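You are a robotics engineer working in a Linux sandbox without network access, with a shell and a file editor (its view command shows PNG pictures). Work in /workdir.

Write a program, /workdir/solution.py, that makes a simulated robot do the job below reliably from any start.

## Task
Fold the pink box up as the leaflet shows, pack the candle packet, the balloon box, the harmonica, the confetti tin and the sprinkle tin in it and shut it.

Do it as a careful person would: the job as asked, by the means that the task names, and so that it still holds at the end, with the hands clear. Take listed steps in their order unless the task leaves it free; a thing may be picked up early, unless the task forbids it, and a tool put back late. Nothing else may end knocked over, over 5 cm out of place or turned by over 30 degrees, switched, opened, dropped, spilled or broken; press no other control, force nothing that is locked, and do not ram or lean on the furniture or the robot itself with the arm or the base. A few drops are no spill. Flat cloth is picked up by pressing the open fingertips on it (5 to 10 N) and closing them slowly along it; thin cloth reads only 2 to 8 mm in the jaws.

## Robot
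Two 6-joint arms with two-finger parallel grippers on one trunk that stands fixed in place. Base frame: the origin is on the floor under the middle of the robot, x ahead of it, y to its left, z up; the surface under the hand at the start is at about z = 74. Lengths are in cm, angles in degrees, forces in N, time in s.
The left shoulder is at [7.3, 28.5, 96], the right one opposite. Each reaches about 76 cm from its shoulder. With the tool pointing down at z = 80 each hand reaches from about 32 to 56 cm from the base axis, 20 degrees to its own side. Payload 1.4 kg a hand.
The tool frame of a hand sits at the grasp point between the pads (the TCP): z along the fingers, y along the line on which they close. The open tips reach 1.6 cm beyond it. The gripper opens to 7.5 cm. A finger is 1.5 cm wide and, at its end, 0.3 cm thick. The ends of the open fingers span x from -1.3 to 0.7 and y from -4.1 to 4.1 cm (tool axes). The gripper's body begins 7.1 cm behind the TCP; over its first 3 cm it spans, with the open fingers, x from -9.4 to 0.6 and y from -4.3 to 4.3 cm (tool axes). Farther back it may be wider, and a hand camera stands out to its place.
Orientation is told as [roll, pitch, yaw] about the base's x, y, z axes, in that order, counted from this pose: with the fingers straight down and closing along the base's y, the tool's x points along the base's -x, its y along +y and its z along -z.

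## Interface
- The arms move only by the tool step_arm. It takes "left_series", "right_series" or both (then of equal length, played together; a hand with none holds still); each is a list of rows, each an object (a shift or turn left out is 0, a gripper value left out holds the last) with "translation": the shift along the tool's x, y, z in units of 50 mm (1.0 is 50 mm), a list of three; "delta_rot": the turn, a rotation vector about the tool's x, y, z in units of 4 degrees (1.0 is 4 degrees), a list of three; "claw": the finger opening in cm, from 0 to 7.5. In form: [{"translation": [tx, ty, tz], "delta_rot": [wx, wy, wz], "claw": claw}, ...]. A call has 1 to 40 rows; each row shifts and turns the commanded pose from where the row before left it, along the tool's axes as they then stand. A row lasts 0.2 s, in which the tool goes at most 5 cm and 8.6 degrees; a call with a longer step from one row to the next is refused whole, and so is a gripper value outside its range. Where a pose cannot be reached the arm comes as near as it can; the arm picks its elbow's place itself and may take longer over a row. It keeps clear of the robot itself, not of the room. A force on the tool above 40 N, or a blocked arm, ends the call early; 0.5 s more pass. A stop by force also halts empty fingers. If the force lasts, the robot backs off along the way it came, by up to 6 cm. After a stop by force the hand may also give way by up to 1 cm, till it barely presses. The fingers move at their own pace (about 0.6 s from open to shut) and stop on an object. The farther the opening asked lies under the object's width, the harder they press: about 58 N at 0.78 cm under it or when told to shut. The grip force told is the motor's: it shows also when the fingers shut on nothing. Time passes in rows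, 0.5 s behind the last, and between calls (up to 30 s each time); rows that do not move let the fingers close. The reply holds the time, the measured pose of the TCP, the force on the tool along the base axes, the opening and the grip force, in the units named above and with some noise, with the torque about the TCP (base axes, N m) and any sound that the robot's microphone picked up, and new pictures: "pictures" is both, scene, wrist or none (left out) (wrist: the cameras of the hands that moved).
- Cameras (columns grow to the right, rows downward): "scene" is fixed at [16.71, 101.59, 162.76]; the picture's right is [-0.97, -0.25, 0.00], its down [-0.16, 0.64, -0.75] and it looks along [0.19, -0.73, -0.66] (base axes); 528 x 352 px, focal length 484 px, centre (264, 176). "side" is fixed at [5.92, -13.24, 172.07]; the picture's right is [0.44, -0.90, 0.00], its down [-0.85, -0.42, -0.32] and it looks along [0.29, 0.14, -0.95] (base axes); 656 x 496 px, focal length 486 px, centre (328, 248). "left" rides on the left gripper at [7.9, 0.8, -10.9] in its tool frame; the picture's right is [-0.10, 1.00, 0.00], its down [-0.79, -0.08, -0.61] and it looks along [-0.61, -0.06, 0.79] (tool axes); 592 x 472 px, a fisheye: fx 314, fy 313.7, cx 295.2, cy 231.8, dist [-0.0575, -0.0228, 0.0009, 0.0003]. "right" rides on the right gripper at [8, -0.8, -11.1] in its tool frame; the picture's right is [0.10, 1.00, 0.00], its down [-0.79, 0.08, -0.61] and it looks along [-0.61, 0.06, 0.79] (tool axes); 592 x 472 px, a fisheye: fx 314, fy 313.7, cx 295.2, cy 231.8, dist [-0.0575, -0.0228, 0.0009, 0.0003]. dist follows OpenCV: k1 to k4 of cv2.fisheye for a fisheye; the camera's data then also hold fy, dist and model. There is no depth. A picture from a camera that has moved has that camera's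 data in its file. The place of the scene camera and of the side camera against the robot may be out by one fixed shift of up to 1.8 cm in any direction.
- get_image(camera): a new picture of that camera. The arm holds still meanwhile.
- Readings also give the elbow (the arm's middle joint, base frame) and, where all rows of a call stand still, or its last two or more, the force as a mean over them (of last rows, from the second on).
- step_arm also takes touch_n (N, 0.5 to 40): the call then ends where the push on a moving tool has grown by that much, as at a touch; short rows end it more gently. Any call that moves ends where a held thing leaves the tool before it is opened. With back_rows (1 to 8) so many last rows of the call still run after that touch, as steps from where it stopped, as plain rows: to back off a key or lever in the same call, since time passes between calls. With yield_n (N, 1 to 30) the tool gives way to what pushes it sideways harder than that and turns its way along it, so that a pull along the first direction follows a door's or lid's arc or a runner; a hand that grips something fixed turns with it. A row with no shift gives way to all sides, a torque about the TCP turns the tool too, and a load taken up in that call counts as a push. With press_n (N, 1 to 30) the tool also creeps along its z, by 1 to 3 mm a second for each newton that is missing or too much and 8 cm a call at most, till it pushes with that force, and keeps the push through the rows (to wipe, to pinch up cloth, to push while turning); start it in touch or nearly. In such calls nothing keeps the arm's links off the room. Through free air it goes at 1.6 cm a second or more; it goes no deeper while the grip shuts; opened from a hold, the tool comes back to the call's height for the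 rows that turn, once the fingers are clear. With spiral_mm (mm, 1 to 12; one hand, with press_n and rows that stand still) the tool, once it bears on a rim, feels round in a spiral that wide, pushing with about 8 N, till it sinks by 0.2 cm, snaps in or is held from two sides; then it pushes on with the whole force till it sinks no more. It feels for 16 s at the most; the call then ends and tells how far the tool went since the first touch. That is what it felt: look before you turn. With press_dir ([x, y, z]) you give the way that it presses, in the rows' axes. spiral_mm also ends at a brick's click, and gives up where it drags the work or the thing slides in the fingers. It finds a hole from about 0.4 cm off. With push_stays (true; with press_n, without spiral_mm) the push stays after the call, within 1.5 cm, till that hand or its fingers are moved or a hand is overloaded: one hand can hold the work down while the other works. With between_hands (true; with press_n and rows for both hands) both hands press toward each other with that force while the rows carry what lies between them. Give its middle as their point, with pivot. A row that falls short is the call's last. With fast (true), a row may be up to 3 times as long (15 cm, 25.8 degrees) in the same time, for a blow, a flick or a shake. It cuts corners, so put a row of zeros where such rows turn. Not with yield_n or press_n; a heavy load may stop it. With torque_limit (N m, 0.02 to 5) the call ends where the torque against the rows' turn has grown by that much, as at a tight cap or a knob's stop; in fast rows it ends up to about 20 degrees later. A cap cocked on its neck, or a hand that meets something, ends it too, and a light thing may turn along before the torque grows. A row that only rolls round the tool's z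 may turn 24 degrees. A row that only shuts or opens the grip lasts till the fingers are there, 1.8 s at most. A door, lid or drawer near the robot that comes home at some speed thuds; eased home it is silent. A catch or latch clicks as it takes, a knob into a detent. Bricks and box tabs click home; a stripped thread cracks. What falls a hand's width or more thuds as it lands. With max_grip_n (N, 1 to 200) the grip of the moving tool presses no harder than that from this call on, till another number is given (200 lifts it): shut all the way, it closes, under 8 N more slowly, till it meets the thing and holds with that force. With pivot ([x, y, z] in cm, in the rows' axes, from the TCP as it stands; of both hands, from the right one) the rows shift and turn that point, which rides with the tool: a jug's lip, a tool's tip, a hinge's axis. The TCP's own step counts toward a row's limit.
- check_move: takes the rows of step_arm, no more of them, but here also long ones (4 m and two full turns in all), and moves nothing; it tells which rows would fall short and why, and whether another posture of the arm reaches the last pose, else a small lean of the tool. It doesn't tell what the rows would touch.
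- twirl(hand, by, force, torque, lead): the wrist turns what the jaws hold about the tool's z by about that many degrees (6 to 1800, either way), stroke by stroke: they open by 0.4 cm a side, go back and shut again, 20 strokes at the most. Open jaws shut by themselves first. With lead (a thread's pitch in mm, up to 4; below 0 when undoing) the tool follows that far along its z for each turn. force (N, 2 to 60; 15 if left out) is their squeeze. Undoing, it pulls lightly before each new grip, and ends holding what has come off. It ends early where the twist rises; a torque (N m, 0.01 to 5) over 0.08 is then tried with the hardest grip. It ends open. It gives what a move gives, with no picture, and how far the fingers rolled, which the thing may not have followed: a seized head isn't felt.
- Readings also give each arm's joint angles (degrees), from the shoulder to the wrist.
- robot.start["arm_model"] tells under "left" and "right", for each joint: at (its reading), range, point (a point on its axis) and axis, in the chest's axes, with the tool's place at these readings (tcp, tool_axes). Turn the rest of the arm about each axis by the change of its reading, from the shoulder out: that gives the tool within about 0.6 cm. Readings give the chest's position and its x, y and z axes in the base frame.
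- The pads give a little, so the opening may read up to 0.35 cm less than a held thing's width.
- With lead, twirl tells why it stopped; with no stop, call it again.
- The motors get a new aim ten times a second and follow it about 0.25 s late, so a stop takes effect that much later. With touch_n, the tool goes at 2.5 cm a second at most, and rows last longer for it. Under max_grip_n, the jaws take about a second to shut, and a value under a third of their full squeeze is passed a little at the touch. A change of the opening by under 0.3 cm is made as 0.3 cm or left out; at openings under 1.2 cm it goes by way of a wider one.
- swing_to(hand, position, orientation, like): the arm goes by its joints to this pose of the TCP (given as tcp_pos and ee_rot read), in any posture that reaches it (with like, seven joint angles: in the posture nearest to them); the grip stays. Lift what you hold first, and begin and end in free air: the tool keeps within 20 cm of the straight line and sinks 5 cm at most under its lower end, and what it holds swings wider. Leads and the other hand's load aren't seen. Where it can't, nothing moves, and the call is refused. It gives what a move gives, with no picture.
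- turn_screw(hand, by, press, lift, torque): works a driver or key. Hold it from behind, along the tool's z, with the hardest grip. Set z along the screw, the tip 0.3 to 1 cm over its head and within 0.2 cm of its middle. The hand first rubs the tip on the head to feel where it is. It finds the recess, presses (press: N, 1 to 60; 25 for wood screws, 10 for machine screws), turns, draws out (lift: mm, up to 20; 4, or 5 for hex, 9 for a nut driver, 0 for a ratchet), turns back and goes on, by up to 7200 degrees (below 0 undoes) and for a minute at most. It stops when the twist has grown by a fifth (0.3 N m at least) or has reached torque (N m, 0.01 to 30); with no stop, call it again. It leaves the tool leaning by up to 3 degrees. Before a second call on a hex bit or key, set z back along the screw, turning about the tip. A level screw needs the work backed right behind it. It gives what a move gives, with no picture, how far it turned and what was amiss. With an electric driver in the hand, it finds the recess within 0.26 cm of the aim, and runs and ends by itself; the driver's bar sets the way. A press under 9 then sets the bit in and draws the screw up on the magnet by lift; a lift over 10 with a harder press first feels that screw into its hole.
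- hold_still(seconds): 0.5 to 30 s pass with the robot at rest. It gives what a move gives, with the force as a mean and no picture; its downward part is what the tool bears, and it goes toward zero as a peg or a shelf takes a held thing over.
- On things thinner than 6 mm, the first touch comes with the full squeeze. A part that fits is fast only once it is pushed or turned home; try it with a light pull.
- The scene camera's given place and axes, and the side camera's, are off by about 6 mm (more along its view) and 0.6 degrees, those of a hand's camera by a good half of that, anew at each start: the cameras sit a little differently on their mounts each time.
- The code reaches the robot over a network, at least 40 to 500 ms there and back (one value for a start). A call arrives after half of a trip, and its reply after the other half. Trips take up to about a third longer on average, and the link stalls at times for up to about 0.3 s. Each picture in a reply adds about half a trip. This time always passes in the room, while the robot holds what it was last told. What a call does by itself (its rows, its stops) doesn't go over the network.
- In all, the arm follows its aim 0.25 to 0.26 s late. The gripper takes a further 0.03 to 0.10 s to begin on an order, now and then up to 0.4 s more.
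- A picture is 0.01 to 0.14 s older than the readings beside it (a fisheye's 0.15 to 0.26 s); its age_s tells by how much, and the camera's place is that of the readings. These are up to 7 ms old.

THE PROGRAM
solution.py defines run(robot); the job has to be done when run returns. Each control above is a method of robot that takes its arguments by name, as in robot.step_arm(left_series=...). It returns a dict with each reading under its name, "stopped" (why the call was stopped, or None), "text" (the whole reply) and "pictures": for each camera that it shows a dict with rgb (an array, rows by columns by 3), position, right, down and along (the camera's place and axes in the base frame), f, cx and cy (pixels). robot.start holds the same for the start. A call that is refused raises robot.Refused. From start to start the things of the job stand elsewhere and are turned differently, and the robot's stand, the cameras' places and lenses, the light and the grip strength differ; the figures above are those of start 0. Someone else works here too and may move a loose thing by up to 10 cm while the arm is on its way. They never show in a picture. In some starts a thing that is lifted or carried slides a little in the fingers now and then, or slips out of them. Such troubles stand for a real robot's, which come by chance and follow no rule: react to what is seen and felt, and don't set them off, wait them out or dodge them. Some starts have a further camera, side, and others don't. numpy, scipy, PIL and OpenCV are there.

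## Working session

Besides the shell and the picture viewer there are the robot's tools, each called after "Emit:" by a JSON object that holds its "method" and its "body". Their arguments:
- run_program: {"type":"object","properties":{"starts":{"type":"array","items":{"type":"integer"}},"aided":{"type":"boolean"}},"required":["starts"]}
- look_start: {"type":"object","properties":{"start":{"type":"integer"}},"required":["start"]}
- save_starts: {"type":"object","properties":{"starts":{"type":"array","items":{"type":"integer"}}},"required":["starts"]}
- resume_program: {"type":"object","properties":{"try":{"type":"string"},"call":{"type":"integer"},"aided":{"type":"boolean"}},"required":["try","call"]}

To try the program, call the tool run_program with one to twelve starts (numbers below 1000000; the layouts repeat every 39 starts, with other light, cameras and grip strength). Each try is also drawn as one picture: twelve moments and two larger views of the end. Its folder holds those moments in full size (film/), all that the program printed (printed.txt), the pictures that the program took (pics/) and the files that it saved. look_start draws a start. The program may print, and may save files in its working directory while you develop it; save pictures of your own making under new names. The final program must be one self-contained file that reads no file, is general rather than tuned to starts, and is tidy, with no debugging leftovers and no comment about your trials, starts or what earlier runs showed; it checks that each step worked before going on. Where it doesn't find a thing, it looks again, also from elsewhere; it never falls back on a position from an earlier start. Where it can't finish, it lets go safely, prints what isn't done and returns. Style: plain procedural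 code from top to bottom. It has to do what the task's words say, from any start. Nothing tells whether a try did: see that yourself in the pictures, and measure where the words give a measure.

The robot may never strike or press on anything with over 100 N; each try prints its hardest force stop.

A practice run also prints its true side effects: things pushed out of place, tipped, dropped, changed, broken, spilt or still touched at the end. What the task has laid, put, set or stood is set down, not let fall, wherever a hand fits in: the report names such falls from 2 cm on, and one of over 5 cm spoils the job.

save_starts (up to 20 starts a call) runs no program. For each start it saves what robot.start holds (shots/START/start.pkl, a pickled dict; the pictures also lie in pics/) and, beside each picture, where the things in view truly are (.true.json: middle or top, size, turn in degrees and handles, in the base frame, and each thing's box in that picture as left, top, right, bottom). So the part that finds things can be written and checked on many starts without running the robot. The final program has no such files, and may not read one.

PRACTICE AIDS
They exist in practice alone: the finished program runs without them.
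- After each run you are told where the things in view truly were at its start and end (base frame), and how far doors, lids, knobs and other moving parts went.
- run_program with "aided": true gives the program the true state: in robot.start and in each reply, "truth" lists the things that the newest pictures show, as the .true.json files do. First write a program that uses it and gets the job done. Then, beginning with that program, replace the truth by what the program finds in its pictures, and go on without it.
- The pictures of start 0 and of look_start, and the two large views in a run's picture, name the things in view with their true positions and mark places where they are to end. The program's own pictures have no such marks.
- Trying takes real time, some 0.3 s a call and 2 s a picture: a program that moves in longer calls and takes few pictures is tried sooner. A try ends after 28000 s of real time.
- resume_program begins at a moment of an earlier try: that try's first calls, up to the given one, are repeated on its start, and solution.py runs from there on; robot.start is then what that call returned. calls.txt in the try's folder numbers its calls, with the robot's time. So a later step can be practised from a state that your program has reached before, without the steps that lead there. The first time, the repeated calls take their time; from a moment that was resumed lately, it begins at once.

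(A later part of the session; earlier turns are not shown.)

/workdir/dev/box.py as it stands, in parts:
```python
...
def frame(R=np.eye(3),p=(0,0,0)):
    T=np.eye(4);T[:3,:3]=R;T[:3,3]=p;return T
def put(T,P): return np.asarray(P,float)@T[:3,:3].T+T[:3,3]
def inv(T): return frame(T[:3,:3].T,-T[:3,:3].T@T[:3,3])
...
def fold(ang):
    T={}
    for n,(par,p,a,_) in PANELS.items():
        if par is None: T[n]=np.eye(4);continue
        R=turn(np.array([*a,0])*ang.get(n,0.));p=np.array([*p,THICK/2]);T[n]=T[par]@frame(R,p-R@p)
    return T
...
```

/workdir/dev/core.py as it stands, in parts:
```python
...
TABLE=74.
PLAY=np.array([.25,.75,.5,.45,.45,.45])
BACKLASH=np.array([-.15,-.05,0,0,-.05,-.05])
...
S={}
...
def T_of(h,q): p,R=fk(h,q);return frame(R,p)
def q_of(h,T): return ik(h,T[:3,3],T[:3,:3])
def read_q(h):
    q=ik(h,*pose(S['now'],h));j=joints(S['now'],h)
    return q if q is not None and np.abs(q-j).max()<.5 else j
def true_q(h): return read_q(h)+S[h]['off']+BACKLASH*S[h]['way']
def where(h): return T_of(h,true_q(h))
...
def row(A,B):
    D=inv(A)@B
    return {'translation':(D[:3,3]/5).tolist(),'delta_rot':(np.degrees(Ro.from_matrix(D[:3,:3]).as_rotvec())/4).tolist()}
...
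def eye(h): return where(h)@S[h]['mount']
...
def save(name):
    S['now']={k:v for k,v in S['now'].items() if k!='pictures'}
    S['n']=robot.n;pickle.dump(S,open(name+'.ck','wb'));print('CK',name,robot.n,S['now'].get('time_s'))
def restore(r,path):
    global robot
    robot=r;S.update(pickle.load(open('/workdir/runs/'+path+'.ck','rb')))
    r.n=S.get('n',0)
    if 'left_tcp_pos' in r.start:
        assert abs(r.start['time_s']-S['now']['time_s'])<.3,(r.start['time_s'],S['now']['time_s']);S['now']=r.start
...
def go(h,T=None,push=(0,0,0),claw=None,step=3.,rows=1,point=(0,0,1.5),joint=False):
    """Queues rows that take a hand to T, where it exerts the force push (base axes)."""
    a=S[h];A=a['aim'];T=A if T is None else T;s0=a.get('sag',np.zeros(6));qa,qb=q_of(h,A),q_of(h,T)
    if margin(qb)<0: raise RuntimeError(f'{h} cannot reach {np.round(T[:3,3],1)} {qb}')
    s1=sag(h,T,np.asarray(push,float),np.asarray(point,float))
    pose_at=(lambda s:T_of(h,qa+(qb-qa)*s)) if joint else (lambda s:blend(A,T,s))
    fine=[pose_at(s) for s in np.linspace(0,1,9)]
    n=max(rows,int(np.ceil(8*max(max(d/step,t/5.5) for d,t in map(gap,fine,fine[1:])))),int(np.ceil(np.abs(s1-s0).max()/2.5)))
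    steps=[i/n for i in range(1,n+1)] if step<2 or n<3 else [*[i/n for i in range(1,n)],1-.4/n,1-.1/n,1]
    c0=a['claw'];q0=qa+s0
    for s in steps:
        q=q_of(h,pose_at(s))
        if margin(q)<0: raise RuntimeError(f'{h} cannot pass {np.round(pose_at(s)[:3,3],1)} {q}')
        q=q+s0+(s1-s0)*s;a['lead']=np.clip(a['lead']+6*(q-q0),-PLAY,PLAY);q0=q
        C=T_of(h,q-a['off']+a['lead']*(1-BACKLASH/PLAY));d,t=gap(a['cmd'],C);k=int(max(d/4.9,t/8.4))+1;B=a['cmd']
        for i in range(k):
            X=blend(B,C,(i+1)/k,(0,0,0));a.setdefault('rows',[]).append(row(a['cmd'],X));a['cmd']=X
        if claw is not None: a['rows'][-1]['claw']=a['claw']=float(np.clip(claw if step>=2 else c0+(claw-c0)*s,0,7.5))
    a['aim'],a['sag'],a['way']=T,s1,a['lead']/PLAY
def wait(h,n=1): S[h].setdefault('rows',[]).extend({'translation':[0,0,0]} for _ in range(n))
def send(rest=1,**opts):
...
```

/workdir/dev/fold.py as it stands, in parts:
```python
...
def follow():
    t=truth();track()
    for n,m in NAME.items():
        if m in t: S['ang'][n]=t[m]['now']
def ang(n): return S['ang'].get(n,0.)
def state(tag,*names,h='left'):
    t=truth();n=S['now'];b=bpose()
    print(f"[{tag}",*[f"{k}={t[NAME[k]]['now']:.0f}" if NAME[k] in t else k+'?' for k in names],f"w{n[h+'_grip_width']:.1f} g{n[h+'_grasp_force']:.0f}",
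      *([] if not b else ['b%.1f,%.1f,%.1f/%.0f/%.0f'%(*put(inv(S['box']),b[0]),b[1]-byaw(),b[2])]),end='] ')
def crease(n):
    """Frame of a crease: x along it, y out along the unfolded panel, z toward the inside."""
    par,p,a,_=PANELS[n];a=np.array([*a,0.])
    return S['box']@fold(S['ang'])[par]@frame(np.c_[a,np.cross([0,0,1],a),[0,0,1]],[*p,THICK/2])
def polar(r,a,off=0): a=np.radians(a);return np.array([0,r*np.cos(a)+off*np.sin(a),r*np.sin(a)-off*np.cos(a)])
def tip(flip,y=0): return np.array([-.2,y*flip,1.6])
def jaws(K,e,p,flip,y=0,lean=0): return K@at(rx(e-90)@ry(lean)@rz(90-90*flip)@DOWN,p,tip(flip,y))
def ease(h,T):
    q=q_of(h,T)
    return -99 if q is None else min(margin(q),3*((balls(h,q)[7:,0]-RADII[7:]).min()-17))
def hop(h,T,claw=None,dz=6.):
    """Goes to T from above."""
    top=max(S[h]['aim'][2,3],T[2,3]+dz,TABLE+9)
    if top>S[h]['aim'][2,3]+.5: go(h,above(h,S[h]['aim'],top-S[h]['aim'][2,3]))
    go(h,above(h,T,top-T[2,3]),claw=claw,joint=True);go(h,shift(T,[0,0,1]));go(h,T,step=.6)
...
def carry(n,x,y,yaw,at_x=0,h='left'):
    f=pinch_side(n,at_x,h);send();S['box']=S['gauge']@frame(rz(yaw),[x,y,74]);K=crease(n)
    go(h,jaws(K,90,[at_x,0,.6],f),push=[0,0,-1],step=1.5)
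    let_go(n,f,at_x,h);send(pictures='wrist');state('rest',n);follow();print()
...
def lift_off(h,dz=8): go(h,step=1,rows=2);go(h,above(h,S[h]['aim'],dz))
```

```bash
cd /workdir
python - <<'E'
import re
s=open('dev/core.py').read()
s=s.replace("PLAY=np.array([.25,.75,.5,.45,.45,.45])","PLAY=np.array([.25,.75,.45,.38,.4,.4])\ndef friction(q): return np.array([.25,.42+.45*max(0,np.sin(np.radians(q[1]))),.45,.38,.4,.4])")
s=s.replace("""        C=T_of(h,q-a['off']+a['lead']*(1-BACKLASH/PLAY));d,t""","""        C=T_of(h,q-a['off']+a['lead']/PLAY*(friction(q)-BACKLASH));d,t""")
s+='''
def settle(h,tol=.15,tries=3):
    """Corrects each joint by its reading until the fingertips are where they were sent."""
    a=S[h]
    for _ in range(tries):
        if np.linalg.norm(put(where(h),[0,0,1.5])-put(a['aim'],[0,0,1.5]))<tol: return
        q=read_q(h);e=q_of(h,a['aim'])-true_q(h);c=q_of(h,a['cmd']);big=np.abs(e)>np.array([.08,.12,.12,.25,.25,.3]);way=np.where(big,np.sign(e),a['way'])
        c=np.where(big,np.where((c-q)*e>0,c+e,q+e+way*friction(q)),c);C=T_of(h,c)
        a['rows']=[row(a['cmd'],C)];a.update(cmd=C,way=way,lead=way*PLAY);send()
'''
open('dev/core.py','w').write(s)
s=open('dev/fold.py').read()
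s+='''
WIDTH={'sideL':3.9,'sideR':3.9,'wingL':2.88,'wingR':2.88,'flap':3.0,'inner':3.71}
ALONG={'wingL':17.5,'wingR':-17.5}
def hinge(n): return crease(n)@frame(p=[ALONG.get(n,0),0,0])
def ratchet(n,h='left',N=24,goal=24,d=3.):
    W=WIDTH[n];K=hinge(n);flip=max((1,-1),key=lambda f:min(ease(h,jaws(K,e,[0,-2,0],f)) for e in(88,115)))
    def P(e,w,d,z=.07,N=N,lat=0,claw=-1,**k):
        go(h,jaws(K,e,[0,-d,z],flip,-w/2),push=K[:3,:3]@[0,-lat,-N],point=tip(flip,-w/2),claw=w if claw==-1 else claw,**k)
    hop(h,jaws(K,87,[0,-.9,1],flip,-W/2-.85),claw=W+1.7);send(pictures='wrist')
    for k in range(7):
        follow();K=hinge(n);th=ang(n)
        if th>goal: return flip
        if th<4:
            P(86.5,W+1.7,.9,1,N=0,step=1);send();settle(h);P(86.5,W+1.7,.9,N=0,step=.5);P(86.5,W+1.7,.9,step=.5,rows=4);send()
            print(put(inv(K)@where(h),tip(flip,-W/2-.85)),end='')
            P(86.5,W+.8,.6,step=2,claw=0);send(rest=5,max_grip_n=12 if th<3 else 16);state('sq',n,h=h)
            w=S['now'][h+'_grip_width'];e=106 if th<3 else 118;P(e,w,.6,step=.4,claw=None);send();state('top',n,h=h)
            P(e,W+1.7,.6,1.5,N=0,step=1);send(max_grip_n=200);state('open',n,h=h);print();continue
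        o=W*np.sin(np.radians(th));w=min(7.5,W+d+.7);P(88,w,d,1.5,N=0,step=2);P(88,w,d,N=0,step=.5);P(88,w,d,step=.5,rows=4)
        P(88,d-.45+W*np.cos(np.radians(th)),d,step=.5,rows=2,lat=3)
        for a in th+np.array([.35,.7,1])*min(42,28+th):
            v=polar(W,a)[1:]+[d-.3,-.27];D=np.linalg.norm(v);w=np.sqrt(D*D-o*o)-.15;phi=np.degrees(np.arctan2(v[1],v[0])-np.arcsin(o/D))
            P(90+phi,w,d,step=.9,lat=4)
        send();state('top',n,h=h)
        P(90+phi,7.5,d,step=.9,rows=4);P(90,7.5,d,1.5,N=0,step=1);send();state('open',n,h=h);print()
'''
open('dev/fold.py','w').write(s)
E
cat > solution.py <<'E'
import sys; sys.path.insert(0,'/workdir/dev')
from fold import *; from rec import Rec
import core
np.set_printoptions(precision=2,suppress=True,linewidth=160,legacy='1.25')
def run(robot):
    robot=Rec(robot);restore(robot,'040_start35/creep');follow()
    carry('sideL',40,15,0);save('mid')
    for n in('wingL','flap','inner'):
        ratchet(n);lift_off('left',3);send(pictures='wrist');follow();save(n)
E
python - <<'E'
import sys;sys.path.insert(0,'/workdir/dev')
from fold import *
S['box']=np.eye(4);S['ang']={}
for n in WIDTH: print(n,hinge(n)[:3,3],hinge(n)[:3,1])
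E
python tools/dry.py | grep -E '!!|Error|line'
```

```text
sideL [-9.65  0.    0.13] [-1.  0.  0.]
sideR [9.65 0.   0.13] [1. 0. 0.]
wingL [-9.22 17.5   0.13] [-1.  0.  0.]
wingR [ 9.22 17.5   0.13] [1. 0. 0.]
flap [ 0.   22.89  0.13] [0. 1. 0.]
inner [  0.   -11.24   0.13] [ 0. -1.  0.]
```

Emit:
{"method": "resume_program", "body": {"try": "040_start35", "call": 160, "aided": true}}

```text
start 35: the program ran to its end; ended at 640 s after 80 calls; force stops 0; side effects: none; picture: runs/042_start35/film.png
truly, at the start (base frame, cm): pink box middle [40.7, 4.7, 74.1], turned 14.0 degrees; candle packet middle [32.0, -19.2, 74.8], turned -130.0 degrees; pink box inside top [40.6, 4.9, 74.3], turned 14.0 degrees; balloon box middle [42.7, -21.8, 74.9], turned 4.0 degrees; harmonica middle [38.5, -31.6, 74.8], turned -1.0 degrees; confetti tin middle [59.4, -16.5, 74.8], turned 159.0 degrees; sprinkle tin middle [50.8, -19.1, 74.9], turned -72.0 degrees; pink box left side middle [29.4, 1.9, 74.1], turned to 0.0 degrees (shut 90.0, open 0.0); pink box left back ear middle [27.4, 10.2, 74.1], turned to 0.0 degrees (shut 90.0, open 0.0); pink box left front ear middle [31.6, -6.6, 74.1], turned to 0.0 degrees (shut 90.0, open 0.0); pink box back wall middle [38.6, 13.1, 74.1], turned to -0.0 degrees (shut 90.0, open 0.0); pink box front wall middle [42.8, -3.7, 74.1], turned to -0.0 degrees (shut 90.0, open 0.0); pink box left lid wing middle [26.2, 18.6, 74.1], turned to 0.0 degrees (shut 90.0, open 0.0); pink box wall top middle [43.3, -5.9, 74.1], turned to -0.0 degrees (shut 90.0, open 0.0); pink box inner wall middle [43.9, -8.1, 74.1], turned to 0.0 degrees (shut 90.0, open 0.0); pink box lid middle [36.6, 20.9, 74.1], turned to -0.0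 degrees (shut 90.0, open 0.0)
truly, at the end (base frame, cm): pink box middle [40.5, 15.8, 74.2], turned 1.0 degrees; candle packet middle [32.0, -19.2, 74.8], turned -130.0 degrees; pink box inside top [40.5, 15.9, 74.3], turned 1.0 degrees; balloon box middle [42.7, -21.8, 74.9], turned 4.0 degrees; harmonica middle [38.5, -31.6, 74.8], turned -1.0 degrees; confetti tin middle [59.4, -16.5, 74.8], turned 159.0 degrees; sprinkle tin middle [50.8, -19.1, 74.9], turned -72.0 degrees; pink box inner wall middle [40.6, 2.6, 74.2], turned to 0.1 degrees (shut 90.0, open 0.0); pink box wall top middle [40.6, 4.9, 74.2], turned to 0.1 degrees (shut 90.0, open 0.0); pink box front wall middle [40.6, 7.1, 74.2], turned to -0.0 degrees (shut 90.0, open 0.0); pink box left front ear middle [31.6, 8.1, 76.9], turned to 59.8 degrees (shut 90.0, open 0.0); pink box right front ear middle [49.8, 8.0, 76.8], turned to 50.3 degrees (shut 90.0, open 0.0); pink box left side middle [29.7, 15.6, 75.8], turned to 56.2 degrees (shut 90.0, open 0.0); pink box right side middle [51.2, 15.9, 75.8], turned to 55.9 degrees (shut 90.0, open 0.0); pink box left back ear middle [31.3, 22.9, 76.9], turned to 66.1 degrees (shut 90.0, open 0.0); pink box back wall middle [40.4, 24.4, 74.2], turned to -0.0 degrees (shut 90.0, open 0.0)
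truly, parts that move: pink box left side turns from 90 (shut) to 0 (open) degrees: 0 at the start, 0 to 88.7 on the way, 56.2 at the end; pink box left back ear turns from 90 (shut) to 0 (open) degrees: 0 at the start, 0 to 66.4 on the way, 66.1 at the end; pink box left front ear turns from 90 (shut) to 0 (open) degrees: 0 at the start, 0 to 60.2 on the way, 59.8 at the end; pink box back wall turns from 90 (shut) to 0 (open) degrees: -0 at the start, -0.1 to -0 on the way, -0 at the end; pink box front wall turns from 90 (shut) to 0 (open) degrees: -0 at the start, -0.1 to 0.6 on the way, -0 at the end; pink box left lid wing turns from 90 (shut) to 0 (open) degrees: 0 at the start, 0 to 60.5 on the way, 27.4 at the end; pink box wall top turns from 90 (shut) to 0 (open) degrees: -0 at the start, -0.1 to 11.2 on the way, 0.1 at the end; pink box inner wall turns from 90 (shut) to 0 (open) degrees: 0 at the start, 0 to 10.3 on the way, 0.1 at the end
[rest sideL=56 w5.0 g0 b1.2,1.2,0.2/3/0] 
CK mid 162 493.5
[-0.06  0.21 -0.37][sq wingL=0 w3.6 g15 b0.4,0.4,0.2/1/0] [top wingL=23 w3.5 g10 b0.4,0.4,0.2/1/0] [open wingL=6 w4.5 g0 b0.4,0.4,0.2/1/0] 
[top wingL=39 w5.1 g3 b0.4,0.4,0.2/1/0] [open wingL=14 w7.5 g0 b0.4,0.4,0.2/1/0] 
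[top wingL=51 w4.6 g0 b0.5,0.3,0.2/1/0] [open wingL=22 w7.5 g0 b0.5,0.3,0.2/1/0] 
[top wingL=60 w4.3 g3 b0.4,0.3,0.2/1/0] [open wingL=27 w7.5 g0 b0.4,0.3,0.2/1/0] 
CK wingL 177 530.3
[-0.01 -0.73 -0.19][sq flap=0 w4.1 g14 b0.4,0.5,0.2/1/0] [top flap=25 w4.0 g9 b0.4,0.5,0.2/1/0] [open flap=7 w4.7 g0 b0.4,0.4,0.2/1/0] 
[top flap=42 w5.1 g0 b0.4,0.1,0.2/-0/0] [open flap=16 w7.5 g0 b0.4,0.1,0.2/1/0] 
[top flap=58 w4.7 g0 b0.4,0.4,0.2/1/0] [open flap=26 w7.5 g0 b0.4,0.3,0.2/1/0] 
CK flap 189 560.0
[ 0.1  -0.73 -0.19][sq inner=-0 w4.4 g13 b0.4,0.3,0.2/1/0] [top inner=10 w4.3 g9 b0.4,0.3,0.2/1/0] [open inner=0 w5.4 g0 b0.3,0.5,0.2/1/0] 
[ 0.03 -0.79 -0.21][sq inner=0 w4.5 g8 b0.4,0.2,0.2/1/0] [top inner=10 w4.4 g12 b0.4,0.2,0.2/1/0] [open inner=0 w5.4 g0 b0.3,0.5,0.2/-0/0] 
[ 0.03 -0.7  -0.16][sq inner=0 w4.3 g14 b0.4,0.3,0.2/1/0] [top inner=10 w4.3 g11 b0.4,0.3,0.2/1/0] [open inner=0 w5.4 g0 b0.4,0.5,0.2/1/0] 
[ 0.19 -0.81 -0.17][sq inner=0 w4.5 g8 b0.4,0.3,0.2/1/0] [top inner=10 w4.3 g12 b0.4,0.3,0.2/1/0] [open inner=0 w5.4 g0 b0.3,0.5,0.2/1/0] 
[ 0.2  -0.71 -0.17][sq inner=0 w4.5 g12 b0.4,0.2,0.2/1/0] [top inner=10 w4.4 g7 b0.4,0.2,0.2/1/0] [open inner=0 w5.4 g0 b0.4,0.5,0.2/1/0] 
[-0.03 -0.63 -0.17][sq inner=0 w4.4 g13 b0.4,0.2,0.2/1/0] [top inner=10 w4.3 g10 b0.4,0.2,0.2/1/0] [open inner=0 w5.4 g0 b0.3,0.5,0.2/1/0] 
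[-0.02 -0.68 -0.18][sq inner=0 w4.5 g14 b0.4,0.2,0.2/1/0] [top inner=10 w4.4 g10 b0.4,0.2,0.2/1/0] [open inner=0 w5.4 g0 b0.4,0.4,0.2/1/0] 
CK inner 240 640.0
```

```bash
cd /workdir
cat >> dev/fold.py <<'E'
def sweep_over(n,flip=None,h='left',N=26,path=((0,1.7),(-.8,1.7),(-1.4,1.4),(-1.7,.9),(-1.8,.4))):
    W=WIDTH[n];K=hinge(n);out=W*np.cos(np.radians(ang(n)));d=min(5.,7.0-out)
    flip=flip or max((1,-1),key=lambda f:min(ease(h,jaws(K,e,[0,-2,0],f)) for e in(88,115)))
    def P(y,z,N=N,up=0,lat=3,**k):
        w=min(7.5,np.hypot(y+d,z));go(h,jaws(K,90+np.degrees(np.arctan2(z,y+d)),[0,-d,.07+up],flip,-w/2),push=K[:3,:3]@[0,-lat,-N],point=tip(flip,-w/2),claw=w,**k)
    hop(h,jaws(K,90,[0,-d,1.5],flip,-3.75),claw=7.5);P(7.5-d,.2,0,lat=0,step=.5);P(7.5-d,.2,lat=0,step=.5,rows=4)
    P(out-.3,.5,step=.5);P(out/2,1.3,step=.5);send();state('in',n,h=h)
    for y,z in path:
        P(y,z,step=.4);send();state((y,z),n,h=h);print(put(inv(K)@where(h),tip(flip,S[h]['claw']/2)),K[:3,:3].T@S['now'][h+'_contact_force'])
    P(-1,2.5,step=.6);P(2.4,2.5,step=.9);P(2.4,1,0,4,0,step=1.5);send(pictures='wrist');state('rest',n,h=h);print();follow()
E
cat > solution.py <<'E'
import sys; sys.path.insert(0,'/workdir/dev')
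from fold import *; from rec import Rec
import core
np.set_printoptions(precision=2,suppress=True,linewidth=160,legacy='1.25')
def run(robot):
    robot=Rec(robot);restore(robot,'042_start35/flap');follow()
    S['ang']['wingL']=27
    for n in('flap','wingL'):
        sweep_over(n);save(n)
E
python tools/dry.py | grep -E '!!|Error|line'
```

```text
(no output)
```

Emit:
{"method": "resume_program", "body": {"try": "042_start35", "call": 189, "aided": true}}

```text
start 35: the program ran to its end; ended at 593 s after 14 calls; force stops 0; side effects: none; picture: runs/043_start35/film.png
truly, at the start (base frame, cm): pink box middle [40.7, 4.7, 74.1], turned 14.0 degrees; candle packet middle [32.0, -19.2, 74.8], turned -130.0 degrees; pink box inside top [40.6, 4.9, 74.3], turned 14.0 degrees; balloon box middle [42.7, -21.8, 74.9], turned 4.0 degrees; harmonica middle [38.5, -31.6, 74.8], turned -1.0 degrees; confetti tin middle [59.4, -16.5, 74.8], turned 159.0 degrees; sprinkle tin middle [50.8, -19.1, 74.9], turned -72.0 degrees; pink box left side middle [29.4, 1.9, 74.1], turned to 0.0 degrees (shut 90.0, open 0.0); pink box left back ear middle [27.4, 10.2, 74.1], turned to 0.0 degrees (shut 90.0, open 0.0); pink box left front ear middle [31.6, -6.6, 74.1], turned to 0.0 degrees (shut 90.0, open 0.0); pink box back wall middle [38.6, 13.1, 74.1], turned to -0.0 degrees (shut 90.0, open 0.0); pink box front wall middle [42.8, -3.7, 74.1], turned to -0.0 degrees (shut 90.0, open 0.0); pink box left lid wing middle [26.2, 18.6, 74.1], turned to 0.0 degrees (shut 90.0, open 0.0); pink box wall top middle [43.3, -5.9, 74.1], turned to -0.0 degrees (shut 90.0, open 0.0); pink box inner wall middle [43.9, -8.1, 74.1], turned to 0.0 degrees (shut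 90.0, open 0.0); pink box lid middle [36.6, 20.9, 74.1], turned to -0.0 degrees (shut 90.0, open 0.0)
truly, at the end (base frame, cm): pink box middle [42.4, 11.2, 74.2], turned -2.0 degrees; candle packet middle [32.0, -19.2, 74.8], turned -130.0 degrees; pink box inside top [42.4, 11.4, 74.3], turned -2.0 degrees; balloon box middle [42.7, -21.8, 74.9], turned 4.0 degrees; harmonica middle [38.5, -31.6, 74.8], turned -1.0 degrees; confetti tin middle [59.4, -16.5, 74.8], turned 159.0 degrees; sprinkle tin middle [50.8, -19.1, 74.9], turned -72.0 degrees; pink box left lid wing middle [32.7, 28.6, 75.0], turned to 37.1 degrees (shut 90.0, open 0.0); pink box left back ear middle [33.6, 18.8, 76.9], turned to 65.7 degrees (shut 90.0, open 0.0); pink box lid middle [43.0, 27.9, 74.2], turned to 0.0 degrees (shut 90.0, open 0.0); pink box lid flap middle [43.3, 35.4, 74.9], turned to 30.9 degrees (shut 90.0, open 0.0); pink box back wall middle [42.7, 19.8, 74.2], turned to -0.1 degrees (shut 90.0, open 0.0); pink box left side middle [31.6, 11.6, 75.8], turned to 56.1 degrees (shut 90.0, open 0.0); pink box right lid wing middle [53.6, 27.8, 74.2], turned to 0.3 degrees (shut 90.0, open 0.0); pink box right back ear middle [51.8, 18.4, 76.8], turned to 56.7 degrees (shut 90.0, open 0.0); pink box left front ear middle [33.1, 4.0, 76.9], turned to 59.3 degrees (shut 90.0, open 0.0)
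truly, parts that move: pink box left side turns from 90 (shut) to 0 (open) degrees: 0 at the start, 0 to 88.7 on the way, 56.1 at the end; pink box left back ear turns from 90 (shut) to 0 (open) degrees: 0 at the start, 0 to 66.3 on the way, 65.7 at the end; pink box left front ear turns from 90 (shut) to 0 (open) degrees: 0 at the start, 0 to 60.1 on the way, 59.3 at the end; pink box back wall turns from 90 (shut) to 0 (open) degrees: -0 at the start, -0.2 to -0 on the way, -0.1 at the end; pink box front wall turns from 90 (shut) to 0 (open) degrees: -0 at the start, -0 to 0.3 on the way, 0.3 at the end; pink box left lid wing turns from 90 (shut) to 0 (open) degrees: 0 at the start, 0 to 74.3 on the way, 37.1 at the end; pink box wall top turns from 90 (shut) to 0 (open) degrees: -0 at the start, -0 to -0 on the way, -0 at the end; pink box inner wall turns from 90 (shut) to 0 (open) degrees: 0 at the start, 0 to 0 on the way, -0 at the end
[in flap=50 w5.7 g0 b0.4,-0.2,0.2/1/0] [(0, 1.7) flap=62 w4.5 g0 b0.4,-0.8,0.2/-0/0] [-0.04  0.59  1.59] [-0.95  5.88 24.81]
[(-0.8, 1.7) flap=63 w3.8 g0 b0.5,-1.4,0.2/-0/0] [ 0.02 -0.12  1.59] [-0.84  6.38 25.21]
[(-1.4, 1.4) flap=58 w3.3 g4 b0.4,-2.0,0.2/-0/0] [ 0.07 -0.55  1.32] [-0.73  6.67 27.21]
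[(-1.7, 0.9) flap=47 w2.9 g8 b0.5,-2.5,0.2/-0/0] [ 0.07 -0.75  0.87] [ 1.3   3.93 21.21]
[(-1.8, 0.4) flap=36 w2.8 g11 b0.5,-2.5,0.2/-0/0] [ 0.04 -0.53  0.4 ] [ 0.9   4.14 22.41]
[rest flap=31 w6.8 g0 b0.5,-2.9,0.2/1/0] 
CK flap 196 574.2
[in wingL=55 w5.8 g0 b0.4,0.3,0.2/1/0] [(0, 1.7) wingL=72 w4.7 g0 b0.7,0.2,0.2/-0/0] [-0.2   0.76  1.72] [-1.77  5.15 27.2 ]
[(-0.8, 1.7) wingL=74 w4.1 g3 b1.0,0.0,0.2/-1/0] [-0.28  0.07  1.74] [-0.48  4.81 25.  ]
[(-1.4, 1.4) wingL=70 w3.5 g4 b1.3,-0.2,0.2/-2/0] [-0.36 -0.33  1.45] [-1.56  5.64 25.8 ]
[(-1.7, 0.9) wingL=59 w3.1 g9 b1.5,-0.2,0.2/-3/0] [-0.38 -0.22  1.01] [-0.14  2.5  22.  ]
[(-1.8, 0.4) wingL=45 w2.9 g10 b1.5,-0.2,0.2/-3/0] [-0.34  0.17  0.5 ] [-0.23  2.71 24.1 ]
[rest wingL=37 w6.9 g0 b1.7,-0.3,0.2/-3/0] 
CK wingL 203 593.3
```

```bash
cd /workdir
python - <<'E'
s=open('/workdir/dev/fold.py').read()
s=s[:s.index('def sweep_over')]
s+='''
def overfold(n,steps,h='left',N=12,lean=0,x=0):
    W=WIDTH[n];K=hinge(n);th=ang(n);e=min(90,th+30);J=lambda e,p,y=0:jaws(K,e,p+[x,0,0],flip,y,lean)
    flip=max((1,-1),key=lambda f:min(ease(h,jaws(K,a,[x,0,.6],f,0,lean)) for a in(e,steps[-1])));print([round(ease(h,J(a,polar(.6,a)))) for a in(e,*steps)])
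    w=W*np.sin(np.radians(e-th))+1.6
    hop(h,J(e,polar(W+1.5,e,-.7),-w/2),claw=w);go(h,J(e,polar(.9,e,-.7),-w/2),step=1.2);send();settle(h)
    go(h,J(e,polar(.8,e,-.3),-.8),claw=1.6,step=.4);go(h,J(e,polar(.7,e)),claw=0);wait(h,2);send();state('shut',n,h=h)
    for a in steps:
        for b in np.linspace(e,a,3)[1:]: go(h,J(b,polar(.7,b)),push=[0,0,-N],step=1.2)
        e=a;send();D=inv(K)@where(h);state(a,n,h=h);print(round(np.degrees(np.arctan2(-D[2,2],-D[1,2]))),put(D,tip(flip)),K[:3,:3].T@S['now'][h+'_contact_force'],K[:3,:3].T@S['now'][h+'_moment'])
    back=max(70,.55*(e-10))
    for b in np.linspace(e,back,4)[1:]: go(h,J(b,polar(.7,b)),step=1.5)
    go(h,claw=2.5);wait(h,2);go(h,J(back,polar(W+2,back)),step=1.2);send(pictures='wrist');state('rest',n,h=h);print();follow()
'''
open('/workdir/dev/fold.py','w').write(s)
E
cat > solution.py <<'E'
import sys; sys.path.insert(0,'/workdir/dev')
from fold import *; from rec import Rec
import core
np.set_printoptions(precision=2,suppress=True,linewidth=160,legacy='1.25')
def run(robot):
    robot=Rec(robot);restore(robot,'042_start35/flap');follow()
    S['ang']['wingL']=27
    overfold('flap',(90,110,125,140,150));save('flap')
    overfold('wingL',(90,110,125,135));save('wing')
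E
python tools/dry.py | grep -E '!!|Error|line|^\[[0-9]+,'
```

```text
[31, 37, 37, 37, 37, 31]Traceback (most recent call last):
  File "/workdir/tools/dry.py", line 28, in <module>
    runpy.run_path('/workdir/solution.py')['run'](Fake())
    ~~~~~~~~~~~~~~~~~~~~~~~~~~~~~~~~~~~~~~~~~~~~~^^^^^^^^
  File "/workdir/solution.py", line 9, in run
    overfold('wingL',(90,110,125,135));save('wing')
    ~~~~~~~~^^^^^^^^^^^^^^^^^^^^^^^^^^
  File "/workdir/dev/fold.py", line 139, in overfold
    hop(h,J(e,polar(W+1.5,e,-.7),-w/2),claw=w);go(h,J(e,polar(.9,e,-.7),-w/2),step=1.2);send();settle(h)
    ~~~^^^^^^^^^^^^^^^^^^^^^^^^^^^^^^^^^^^^^^^
  File "/workdir/dev/fold.py", line 28, in hop
    go(h,above(h,T,top-T[2,3]),claw=claw,joint=True);go(h,shift(T,[0,0,1]));go(h,T,step=.6)
                                                     ~~^^^^^^^^^^^^^^^^^^^^
  File "/workdir/dev/core.py", line 173, in go
    if margin(qb)<0: raise RuntimeError(f'{h} cannot reach {np.round(T[:3,3],1)} {qb}')
                     ^^^^^^^^^^^^^^^^^^^^^^^^^^^^^^^^^^^^^^^^^^^^^^^^^^^^^^^^^^^^^^^^^^
RuntimeError: left cannot reach [26.9 32.1 79.7] [ 11.47 -14.78 177.11 -14.29  96.82 -79.03]
```

```bash
cd /workdir && sed -i 's/def overfold(n,steps,h=.left.,N=12,lean=0,x=0):/def overfold(n,steps,h="left",N=12,lean=0,x=0,e=None):/; s/th=ang(n);e=min(90,th+30);/th=ang(n);e=e or min(90,th+30);/' dev/fold.py && sed -i "s/(90,110,125,135))/(90,110,125,135),e=80)/" solution.py && python tools/dry.py | grep -E '!!|Error|line|^\[[0-9]+,'
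```

```text
[31, 37, 37, 37, 37, 31]
[19, 26, 33, 21, 9]
```

Emit:
{"method": "resume_program", "body": {"try": "042_start35", "call": 189, "aided": true}}

```text
start 35: the program ran to its end; ended at 605 s after 20 calls; force stops 0; side effects: none; picture: runs/044_start35/film.png
truly, at the start (base frame, cm): pink box middle [40.7, 4.7, 74.1], turned 14.0 degrees; candle packet middle [32.0, -19.2, 74.8], turned -130.0 degrees; pink box inside top [40.6, 4.9, 74.3], turned 14.0 degrees; balloon box middle [42.7, -21.8, 74.9], turned 4.0 degrees; harmonica middle [38.5, -31.6, 74.8], turned -1.0 degrees; confetti tin middle [59.4, -16.5, 74.8], turned 159.0 degrees; sprinkle tin middle [50.8, -19.1, 74.9], turned -72.0 degrees; pink box left side middle [29.4, 1.9, 74.1], turned to 0.0 degrees (shut 90.0, open 0.0); pink box left back ear middle [27.4, 10.2, 74.1], turned to 0.0 degrees (shut 90.0, open 0.0); pink box left front ear middle [31.6, -6.6, 74.1], turned to 0.0 degrees (shut 90.0, open 0.0); pink box back wall middle [38.6, 13.1, 74.1], turned to -0.0 degrees (shut 90.0, open 0.0); pink box front wall middle [42.8, -3.7, 74.1], turned to -0.0 degrees (shut 90.0, open 0.0); pink box left lid wing middle [26.2, 18.6, 74.1], turned to 0.0 degrees (shut 90.0, open 0.0); pink box wall top middle [43.3, -5.9, 74.1], turned to -0.0 degrees (shut 90.0, open 0.0); pink box inner wall middle [43.9, -8.1, 74.1], turned to 0.0 degrees (shut 90.0, open 0.0); pink box lid middle [36.6, 20.9, 74.1], turned to -0.0 degrees (shut 90.0, open 0.0)
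truly, at the end (base frame, cm): pink box middle [43.0, 15.9, 74.2], turned 3.0 degrees; candle packet middle [32.0, -19.2, 74.8], turned -130.0 degrees; pink box inside top [42.9, 16.1, 74.3], turned 3.0 degrees; balloon box middle [42.7, -21.8, 74.9], turned 4.0 degrees; harmonica middle [38.5, -31.6, 74.8], turned -1.0 degrees; confetti tin middle [59.4, -16.5, 74.8], turned 159.0 degrees; sprinkle tin middle [50.8, -19.1, 74.9], turned -72.0 degrees; pink box left lid wing middle [32.3, 32.4, 75.4], turned to 62.4 degrees (shut 90.0, open 0.0); pink box left back ear middle [33.6, 22.7, 76.9], turned to 66.1 degrees (shut 90.0, open 0.0); pink box lid middle [42.2, 32.6, 74.2], turned to 0.0 degrees (shut 90.0, open 0.0); pink box lid flap middle [41.9, 39.0, 75.6], turned to 78.2 degrees (shut 90.0, open 0.0); pink box back wall middle [42.6, 24.5, 74.2], turned to -0.1 degrees (shut 90.0, open 0.0); pink box left side middle [32.2, 15.4, 75.8], turned to 56.2 degrees (shut 90.0, open 0.0); pink box right lid wing middle [52.8, 33.3, 74.2], turned to 0.3 degrees (shut 90.0, open 0.0); pink box right back ear middle [51.8, 23.8, 76.8], turned to 57.0 degrees (shut 90.0, open 0.0); pink box left front ear middle [34.3, 8.0, 76.9], turned to 59.8 degrees (shut 90.0, open 0.0)
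truly, parts that move: pink box left side turns from 90 (shut) to 0 (open) degrees: 0 at the start, 0 to 56.3 on the way, 56.2 at the end; pink box left back ear turns from 90 (shut) to 0 (open) degrees: 0 at the start, 0 to 66.2 on the way, 66.1 at the end; pink box left front ear turns from 90 (shut) to 0 (open) degrees: 0 at the start, 0 to 59.8 on the way, 59.8 at the end; pink box back wall turns from 90 (shut) to 0 (open) degrees: -0 at the start, -0.1 to -0 on the way, -0.1 at the end; pink box front wall turns from 90 (shut) to 0 (open) degrees: -0 at the start, -0 to -0 on the way, -0 at the end; pink box left lid wing turns from 90 (shut) to 0 (open) degrees: 0 at the start, 0 to 128.5 on the way, 62.4 at the end; pink box wall top turns from 90 (shut) to 0 (open) degrees: -0 at the start, -0 to -0 on the way, -0 at the end; pink box inner wall turns from 90 (shut) to 0 (open) degrees: 0 at the start, 0 to 0 on the way, 0 at the end
[31, 37, 37, 37, 37, 31]
[shut flap=54 w0.2 g54 b0.5,-0.6,0.2/1/0] [90 flap=87 w0.2 g53 b0.6,-0.7,0.2/1/0] 87 [ 0.08 -0.78  1.43] [-1.62 -0.89 16.8 ] [-0.18 -0.58 -0.04]
[110 flap=108 w0.2 g53 b0.6,-0.7,0.2/1/0] 108 [ 0.05 -1.3   1.34] [ 1.14 -2.56 19.3 ] [-0.03 -0.03  0.07]
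[125 flap=123 w0.2 g53 b0.6,-0.7,0.2/1/0] 123 [ 0.04 -1.72  1.15] [-2.09 -3.58 17.39] [0.05 0.1  0.23]
[140 flap=139 w0.2 g53 b0.5,-0.1,0.2/-0/0] 139 [ 0.12 -1.55  0.81] [-0.68 -3.31 14.39] [ 0.18 -0.01  0.04]
[150 flap=150 w0.2 g53 b0.4,0.0,0.2/-0/0] 149 [ 0.12 -1.6   0.53] [-4.17 -2.72 15.2 ] [ 0.23 -0.26 -0.36]
[rest flap=78 w2.5 g0 b0.8,0.7,0.2/1/0] 
CK flap 200 583.4
[21, 27, 32, 20, 8]
[shut wingL=47 w0.5 g53 b2.5,0.7,0.2/1/0] [90 wingL=57 w0.5 g53 b2.5,0.7,0.2/1/0] 88 [ 0.14 -0.74  1.68] [-1.52  3.04 21.  ] [-0.41  0.13 -0.07]
[110 wingL=77 w0.5 g53 b2.5,0.7,0.2/1/0] 108 [ 0.12 -1.54  2.08] [-2.4  -0.04 22.5 ] [-0.22  0.17 -0.02]
[125 wingL=119 w0.2 g53 b2.5,0.7,0.2/1/0] 119 [ 0.11 -3.44  1.9 ] [-2.81 -4.53 21.8 ] [0.1  0.06 0.11]
[135 wingL=128 w0.2 g53 b2.5,0.7,0.2/1/0] 128 [ 0.09 -3.82  1.69] [-1.36 -6.47 21.9 ] [0.19 0.09 0.16]
[rest wingL=62 w2.5 g0 b2.1,0.8,0.2/2/0] 
CK wing 209 605.1
```

```bash
cd /workdir
for r in 028 029 030 031; do echo == $r; cut -c1-420 runs/${r}_start35/printed.txt | head -14; done; tail -22 runs/029_start35/solution.py
```

```text
== 028
[pinch th90.6 w0.22 g53.2 b[0.1 0.2] t0][held th90.8 w0.22 g52.5 b[0.2 0.2] t0][rest th51.7 w4.96 g0.1 b[1.1 0.4] t0]
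[moved th88.2 w0.26 g27.3 b[ 1.  -0.2] t0][110 th107.7 w0.26 g27.6 b[ 1.1 -0. ] t0][rest th54.7 w4.99 g0.2 b[ 1.1 -0.1] t0]
[130 th111.6 w0.32 g53.2 b[ 3.3 -0.6] t2][rest th58.1 w4.96 g0.1 b[ 1.6 -0.4] t0]
[145 th119.4 w0.99 g53.0 b[ 3.1 -0.5] t1][rest th64.2 w4.99 g0.0 b[ 1.2 -0.4] t0]
Traceback (most recent call last):
  File "solution.py", line 19, in run
    W(th,0,N=6,step=1);send();r(th);W(90,0,N=3,step=1) if 0 else None;drop(th);track()
    ~^^^^^^^^^^^^^^^^^
  File "solution.py", line 10, in W
    go(h,bx(tool(-90,0,90-th),np.array([-9.65,0,.15])+u*up+n*off,(-.2,0,1.6)),push=[0,0,-N],claw=w,**k)
== 029
[fold sideL=110 w0.2 g53 b0.9,0.1,0.2/1/0] [rest sideL=57 w5.0 g0 b1.2,0.1,0.2/1/0] 
[sq sideR=0 w4.6 g12 b0.3,0.4,0.1/2/0] [top sideR=24 w4.5 g14 b0.3,0.4,0.1/2/0] [open sideR=7 w5.6 g0 b0.0,0.5,0.2/1/0] 
[sq sideR=7 w4.5 g14 b0.4,0.5,0.1/1/0] Traceback (most recent call last):
  File "<frozen runpy>", line 203, in _run_module_as_main
  File "<frozen runpy>", line 88, in _run_code
  File "solution.py", line 12, in run
    raise_side('sideR')
    ~~~~~~~~~~^^^^^^^^^
  File "/workdir/dev/fold.py", line 39, in raise_side
    w=S['now'][h+'_grip_width'];e=106 if th<3 else 118;P(e,w,.6,step=.4,claw=None);send();state('top',n)
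                                                                                   ~~~~^^
  File "/workdir/dev/core.py", line 194, in send
== 030
[fold sideL=110 w0.3 g24 b0.9,-0.2,0.1/1/0] [rest sideL=56 w5.0 g0 b1.2,-0.1,0.2/1/0] 
[sq sideR=1 w4.5 g10 b0.2,0.4,0.1/1/0] [top sideR=23 w4.4 g12 b0.2,0.4,0.1/1/0] [open sideR=6 w5.6 g0 b-0.2,0.5,0.1/1/0] 
[top sideR=38 w6.2 g5 b0.1,0.4,0.1/1/0] [open sideR=14 w7.5 g0 b0.0,0.5,0.2/1/0] 
[top sideR=53 w5.6 g0 b0.0,0.4,0.1/-0/0] [open sideR=23 w7.5 g0 b-0.3,0.6,0.2/-0/0] 
STOP stopped in row 19 (left hand): the force on the tool passed its limit at 40 []
[top sideR=25 w5.2 g0 b-0.2,0.5,0.2/1/0] [open sideR=25 w7.5 g0 b-1.3,0.8,0.2/-0/0] 
STOP stopped in row 20 (left hand): the arm was blocked (hand on something outsi []
[top sideR=30 w5.1 g0 b-1.0,0.6,0.2/-0/0] [open sideR=30 w7.5 g0 b-1.6,0.8,0.2/-1/0] 
STOP stopped in row 20 (left hand): the arm was blocked (hand on something outsi []
[top sideR=34 w5.0 g0 b-1.1,0.6,0.2/-0/0] [slid sideR=15 w3.6 g32 b-2.7,0.8,0.2/-2/0] [open sideR=26 w7.5 g0 b-2.9,0.9,0.2/-2/0] 
[fold sideR=109 w0.3 g13 b-0.8,0.5,0.1/-0/0] [rest sideR=54 w5.0 g0 b-2.1,0.3,0.1/-0/0] 
CK sides 109 262.9
STOP stopped in row 24 (left hand): the arm was blocked (arm near the robot's bo []
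[in fearL=0 sideL=56 w7.5 g0 b0.2,0.4,0.1/1/0] STOP None ["row 4 (row 4: the arm would meet the robot's body; short by 0.5 cm and 1.0 degrees)"]
== 031
[fold sideR=107 w0.3 g27 b-0.9,0.7,0.1/1/0] [rest sideR=56 w5.1 g0 b-1.2,0.7,0.2/1/0] 
CK sides 113 272.6
[in fearL=0 sideL=55 w7.4 g0 b0.2,0.5,0.1/1/0] [48 fearL=4 sideL=56 w6.2 g7 b0.4,1.0,0.2/3/0] [65 fearL=10 sideL=64 w5.0 g0 b-1.1,3.1,0.2/16/0] [85 fearL=44 sideL=71 w3.5 g0 b-1.1,3.0,0.2/16/0] [100 fearL=72 sideL=68 w2.0 g0 b-1.1,3.0,0.2/16/0] [100 fearL=88 sideL=66 w0.8 g0 b-1.1,3.0,0.2/16/0] [out fearL=43 sideL=56 w6.0 g0 b-1.2,3.3,0.2/16/0] -1
[in fearR=0 sideR=56 w7.5 g0 b0.3,0.4,0.1/1/0] [48 fearR=11 sideR=62 w6.0 g0 b0.3,0.4,0.1/1/0] [65 fearR=34 sideR=70 w5.0 g0 b0.3,0.4,0.1/1/0] [85 fearR=64 sideR=68 w3.5 g0 b0.3,0.4,0.1/1/0] [100 fearR=86 sideR=66 w2.0 g0 b0.4,0.4,0.1/1/0] [100 fearR=101 sideR=63 w0.8 g0 b0.4,0.4,0.1/1/0] [out fearR=51 sideR=56 w6.0 g0 b0.3,0.4,0.2/1/0] -1
[in bearR=0 sideR=56 w7.5 g0 b0.3,0.4,0.1/1/0] [48 bearR=11 sideR=64 w6.0 g0 b0.4,0.5,0.1/1/0] [65 bearR=34 sideR=73 w5.0 g0 b0.4,0.5,0.1/1/0] [85 bearR=69 sideR=68 w3.4 g0 b0.4,0.5,0.1/1/0] [100 bearR=90 sideR=65 w2.0 g0 b0.4,0.5,0.1/1/0] STOP stopped in row 3 (left hand): the held thing left the tool; the commanded p []
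[100 bearR=93 sideR=59 w0.8 g0 b0.1,-0.1,0.2/-0/0] [out bearR=58 sideR=56 w6.0 g0 b0.1,-0.2,0.2/-0/0] 1
[in bearL=0 sideL=56 w7.5 g0 b0.3,0.4,0.1/1/0] [48 bearL=23 sideL=69 w6.0 g0 b0.2,0.5,0.1/1/0] [65 bearL=53 sideL=69 w4.9 g0 b0.2,0.5,0.1/1/0] [85 bearL=82 sideL=68 w3.5 g0 b0.2,0.5,0.1/-0/0] [100 bearL=110 sideL=58 w2.0 g0 b0.2,0.5,0.1/-0/0] [100 bearL=129 sideL=57 w0.9 g6 b0.2,0.5,0.1/-0/0] [out bearL=66 sideL=56 w6.0 g0 b0.2,0.5,0.2/-0/0] 1
CK ear 141 333.8
import sys; sys.path.insert(0,'/workdir/dev')
from fold import *; from rec import Rec
import core
np.set_printoptions(precision=2,suppress=True,linewidth=160,legacy='1.25')
def run(robot):
    robot=Rec(robot);restore(robot,'027_start35/up');robot.n=87;follow()
    h='left';S['ang']['sideL']=52
    f=pinch_side('sideL');send()
    S['box']=S['gauge']@frame(rz(-5),[38,26,74]);K=crease('sideL')
    go(h,jaws(K,90,[0,0,.6],f),push=[0,0,-1],step=1.5);go(h,jaws(K,112,polar(.6,112),f),push=[0,0,-6],step=1);send();state('fold','sideL')
    let_go('sideL',f);send(pictures='wrist');state('rest','sideL');follow();print()
    raise_side('sideR')
    f=pinch_side('sideR');K=crease('sideR');go(h,jaws(K,112,polar(.6,112),f),push=[0,0,-6],step=1);send();state('fold','sideR')
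    let_go('sideR',f);send(pictures='wrist');state('rest','sideR');follow();print()
    save('sides')
    sweep_ear('fearL')
    save('ear')
```

```bash
cd /workdir && ls runs/039_start35/film runs/044_start35/film runs/044_start35/pics && python - <<'E'
from PIL import Image
import glob
a=Image.open('start0/pics/000_left.png').convert('RGB')
f=sorted(glob.glob('runs/039_start35/film/*'))
b=Image.open(f[-1]).convert('RGB');print(b.size,f[-1])
c=Image.open('start0/pics/000_scene.png').convert('RGB').crop((260,0,440,130)).resize((654,472),Image.LANCZOS)
o=Image.new('RGB',(592+654,472));o.paste(a,(0,0));o.paste(c,(592,0));o.save('tmp/a.png')
E
```

```text
runs/039_start35/film:
00_347s.png
01_347s.png
02_369s.png
03_369s.png
04_369s.png
05_369s.png
06_390s.png
07_390s.png
08_390s.png
09_390s.png
10_392s.png
11_392s.png

runs/044_start35/film:
00_559s.png
01_559s.png
02_559s.png
03_590s.png
04_590s.png
05_590s.png
06_590s.png
07_590s.png
08_590s.png
09_605s.png
10_605s.png
11_605s.png

runs/044_start35/pics:
245_left.json
245_left.png
256_left.json
256_left.png
266_left.json
266_left.png
(640, 400) runs/039_start35/film/11_392s.png
```

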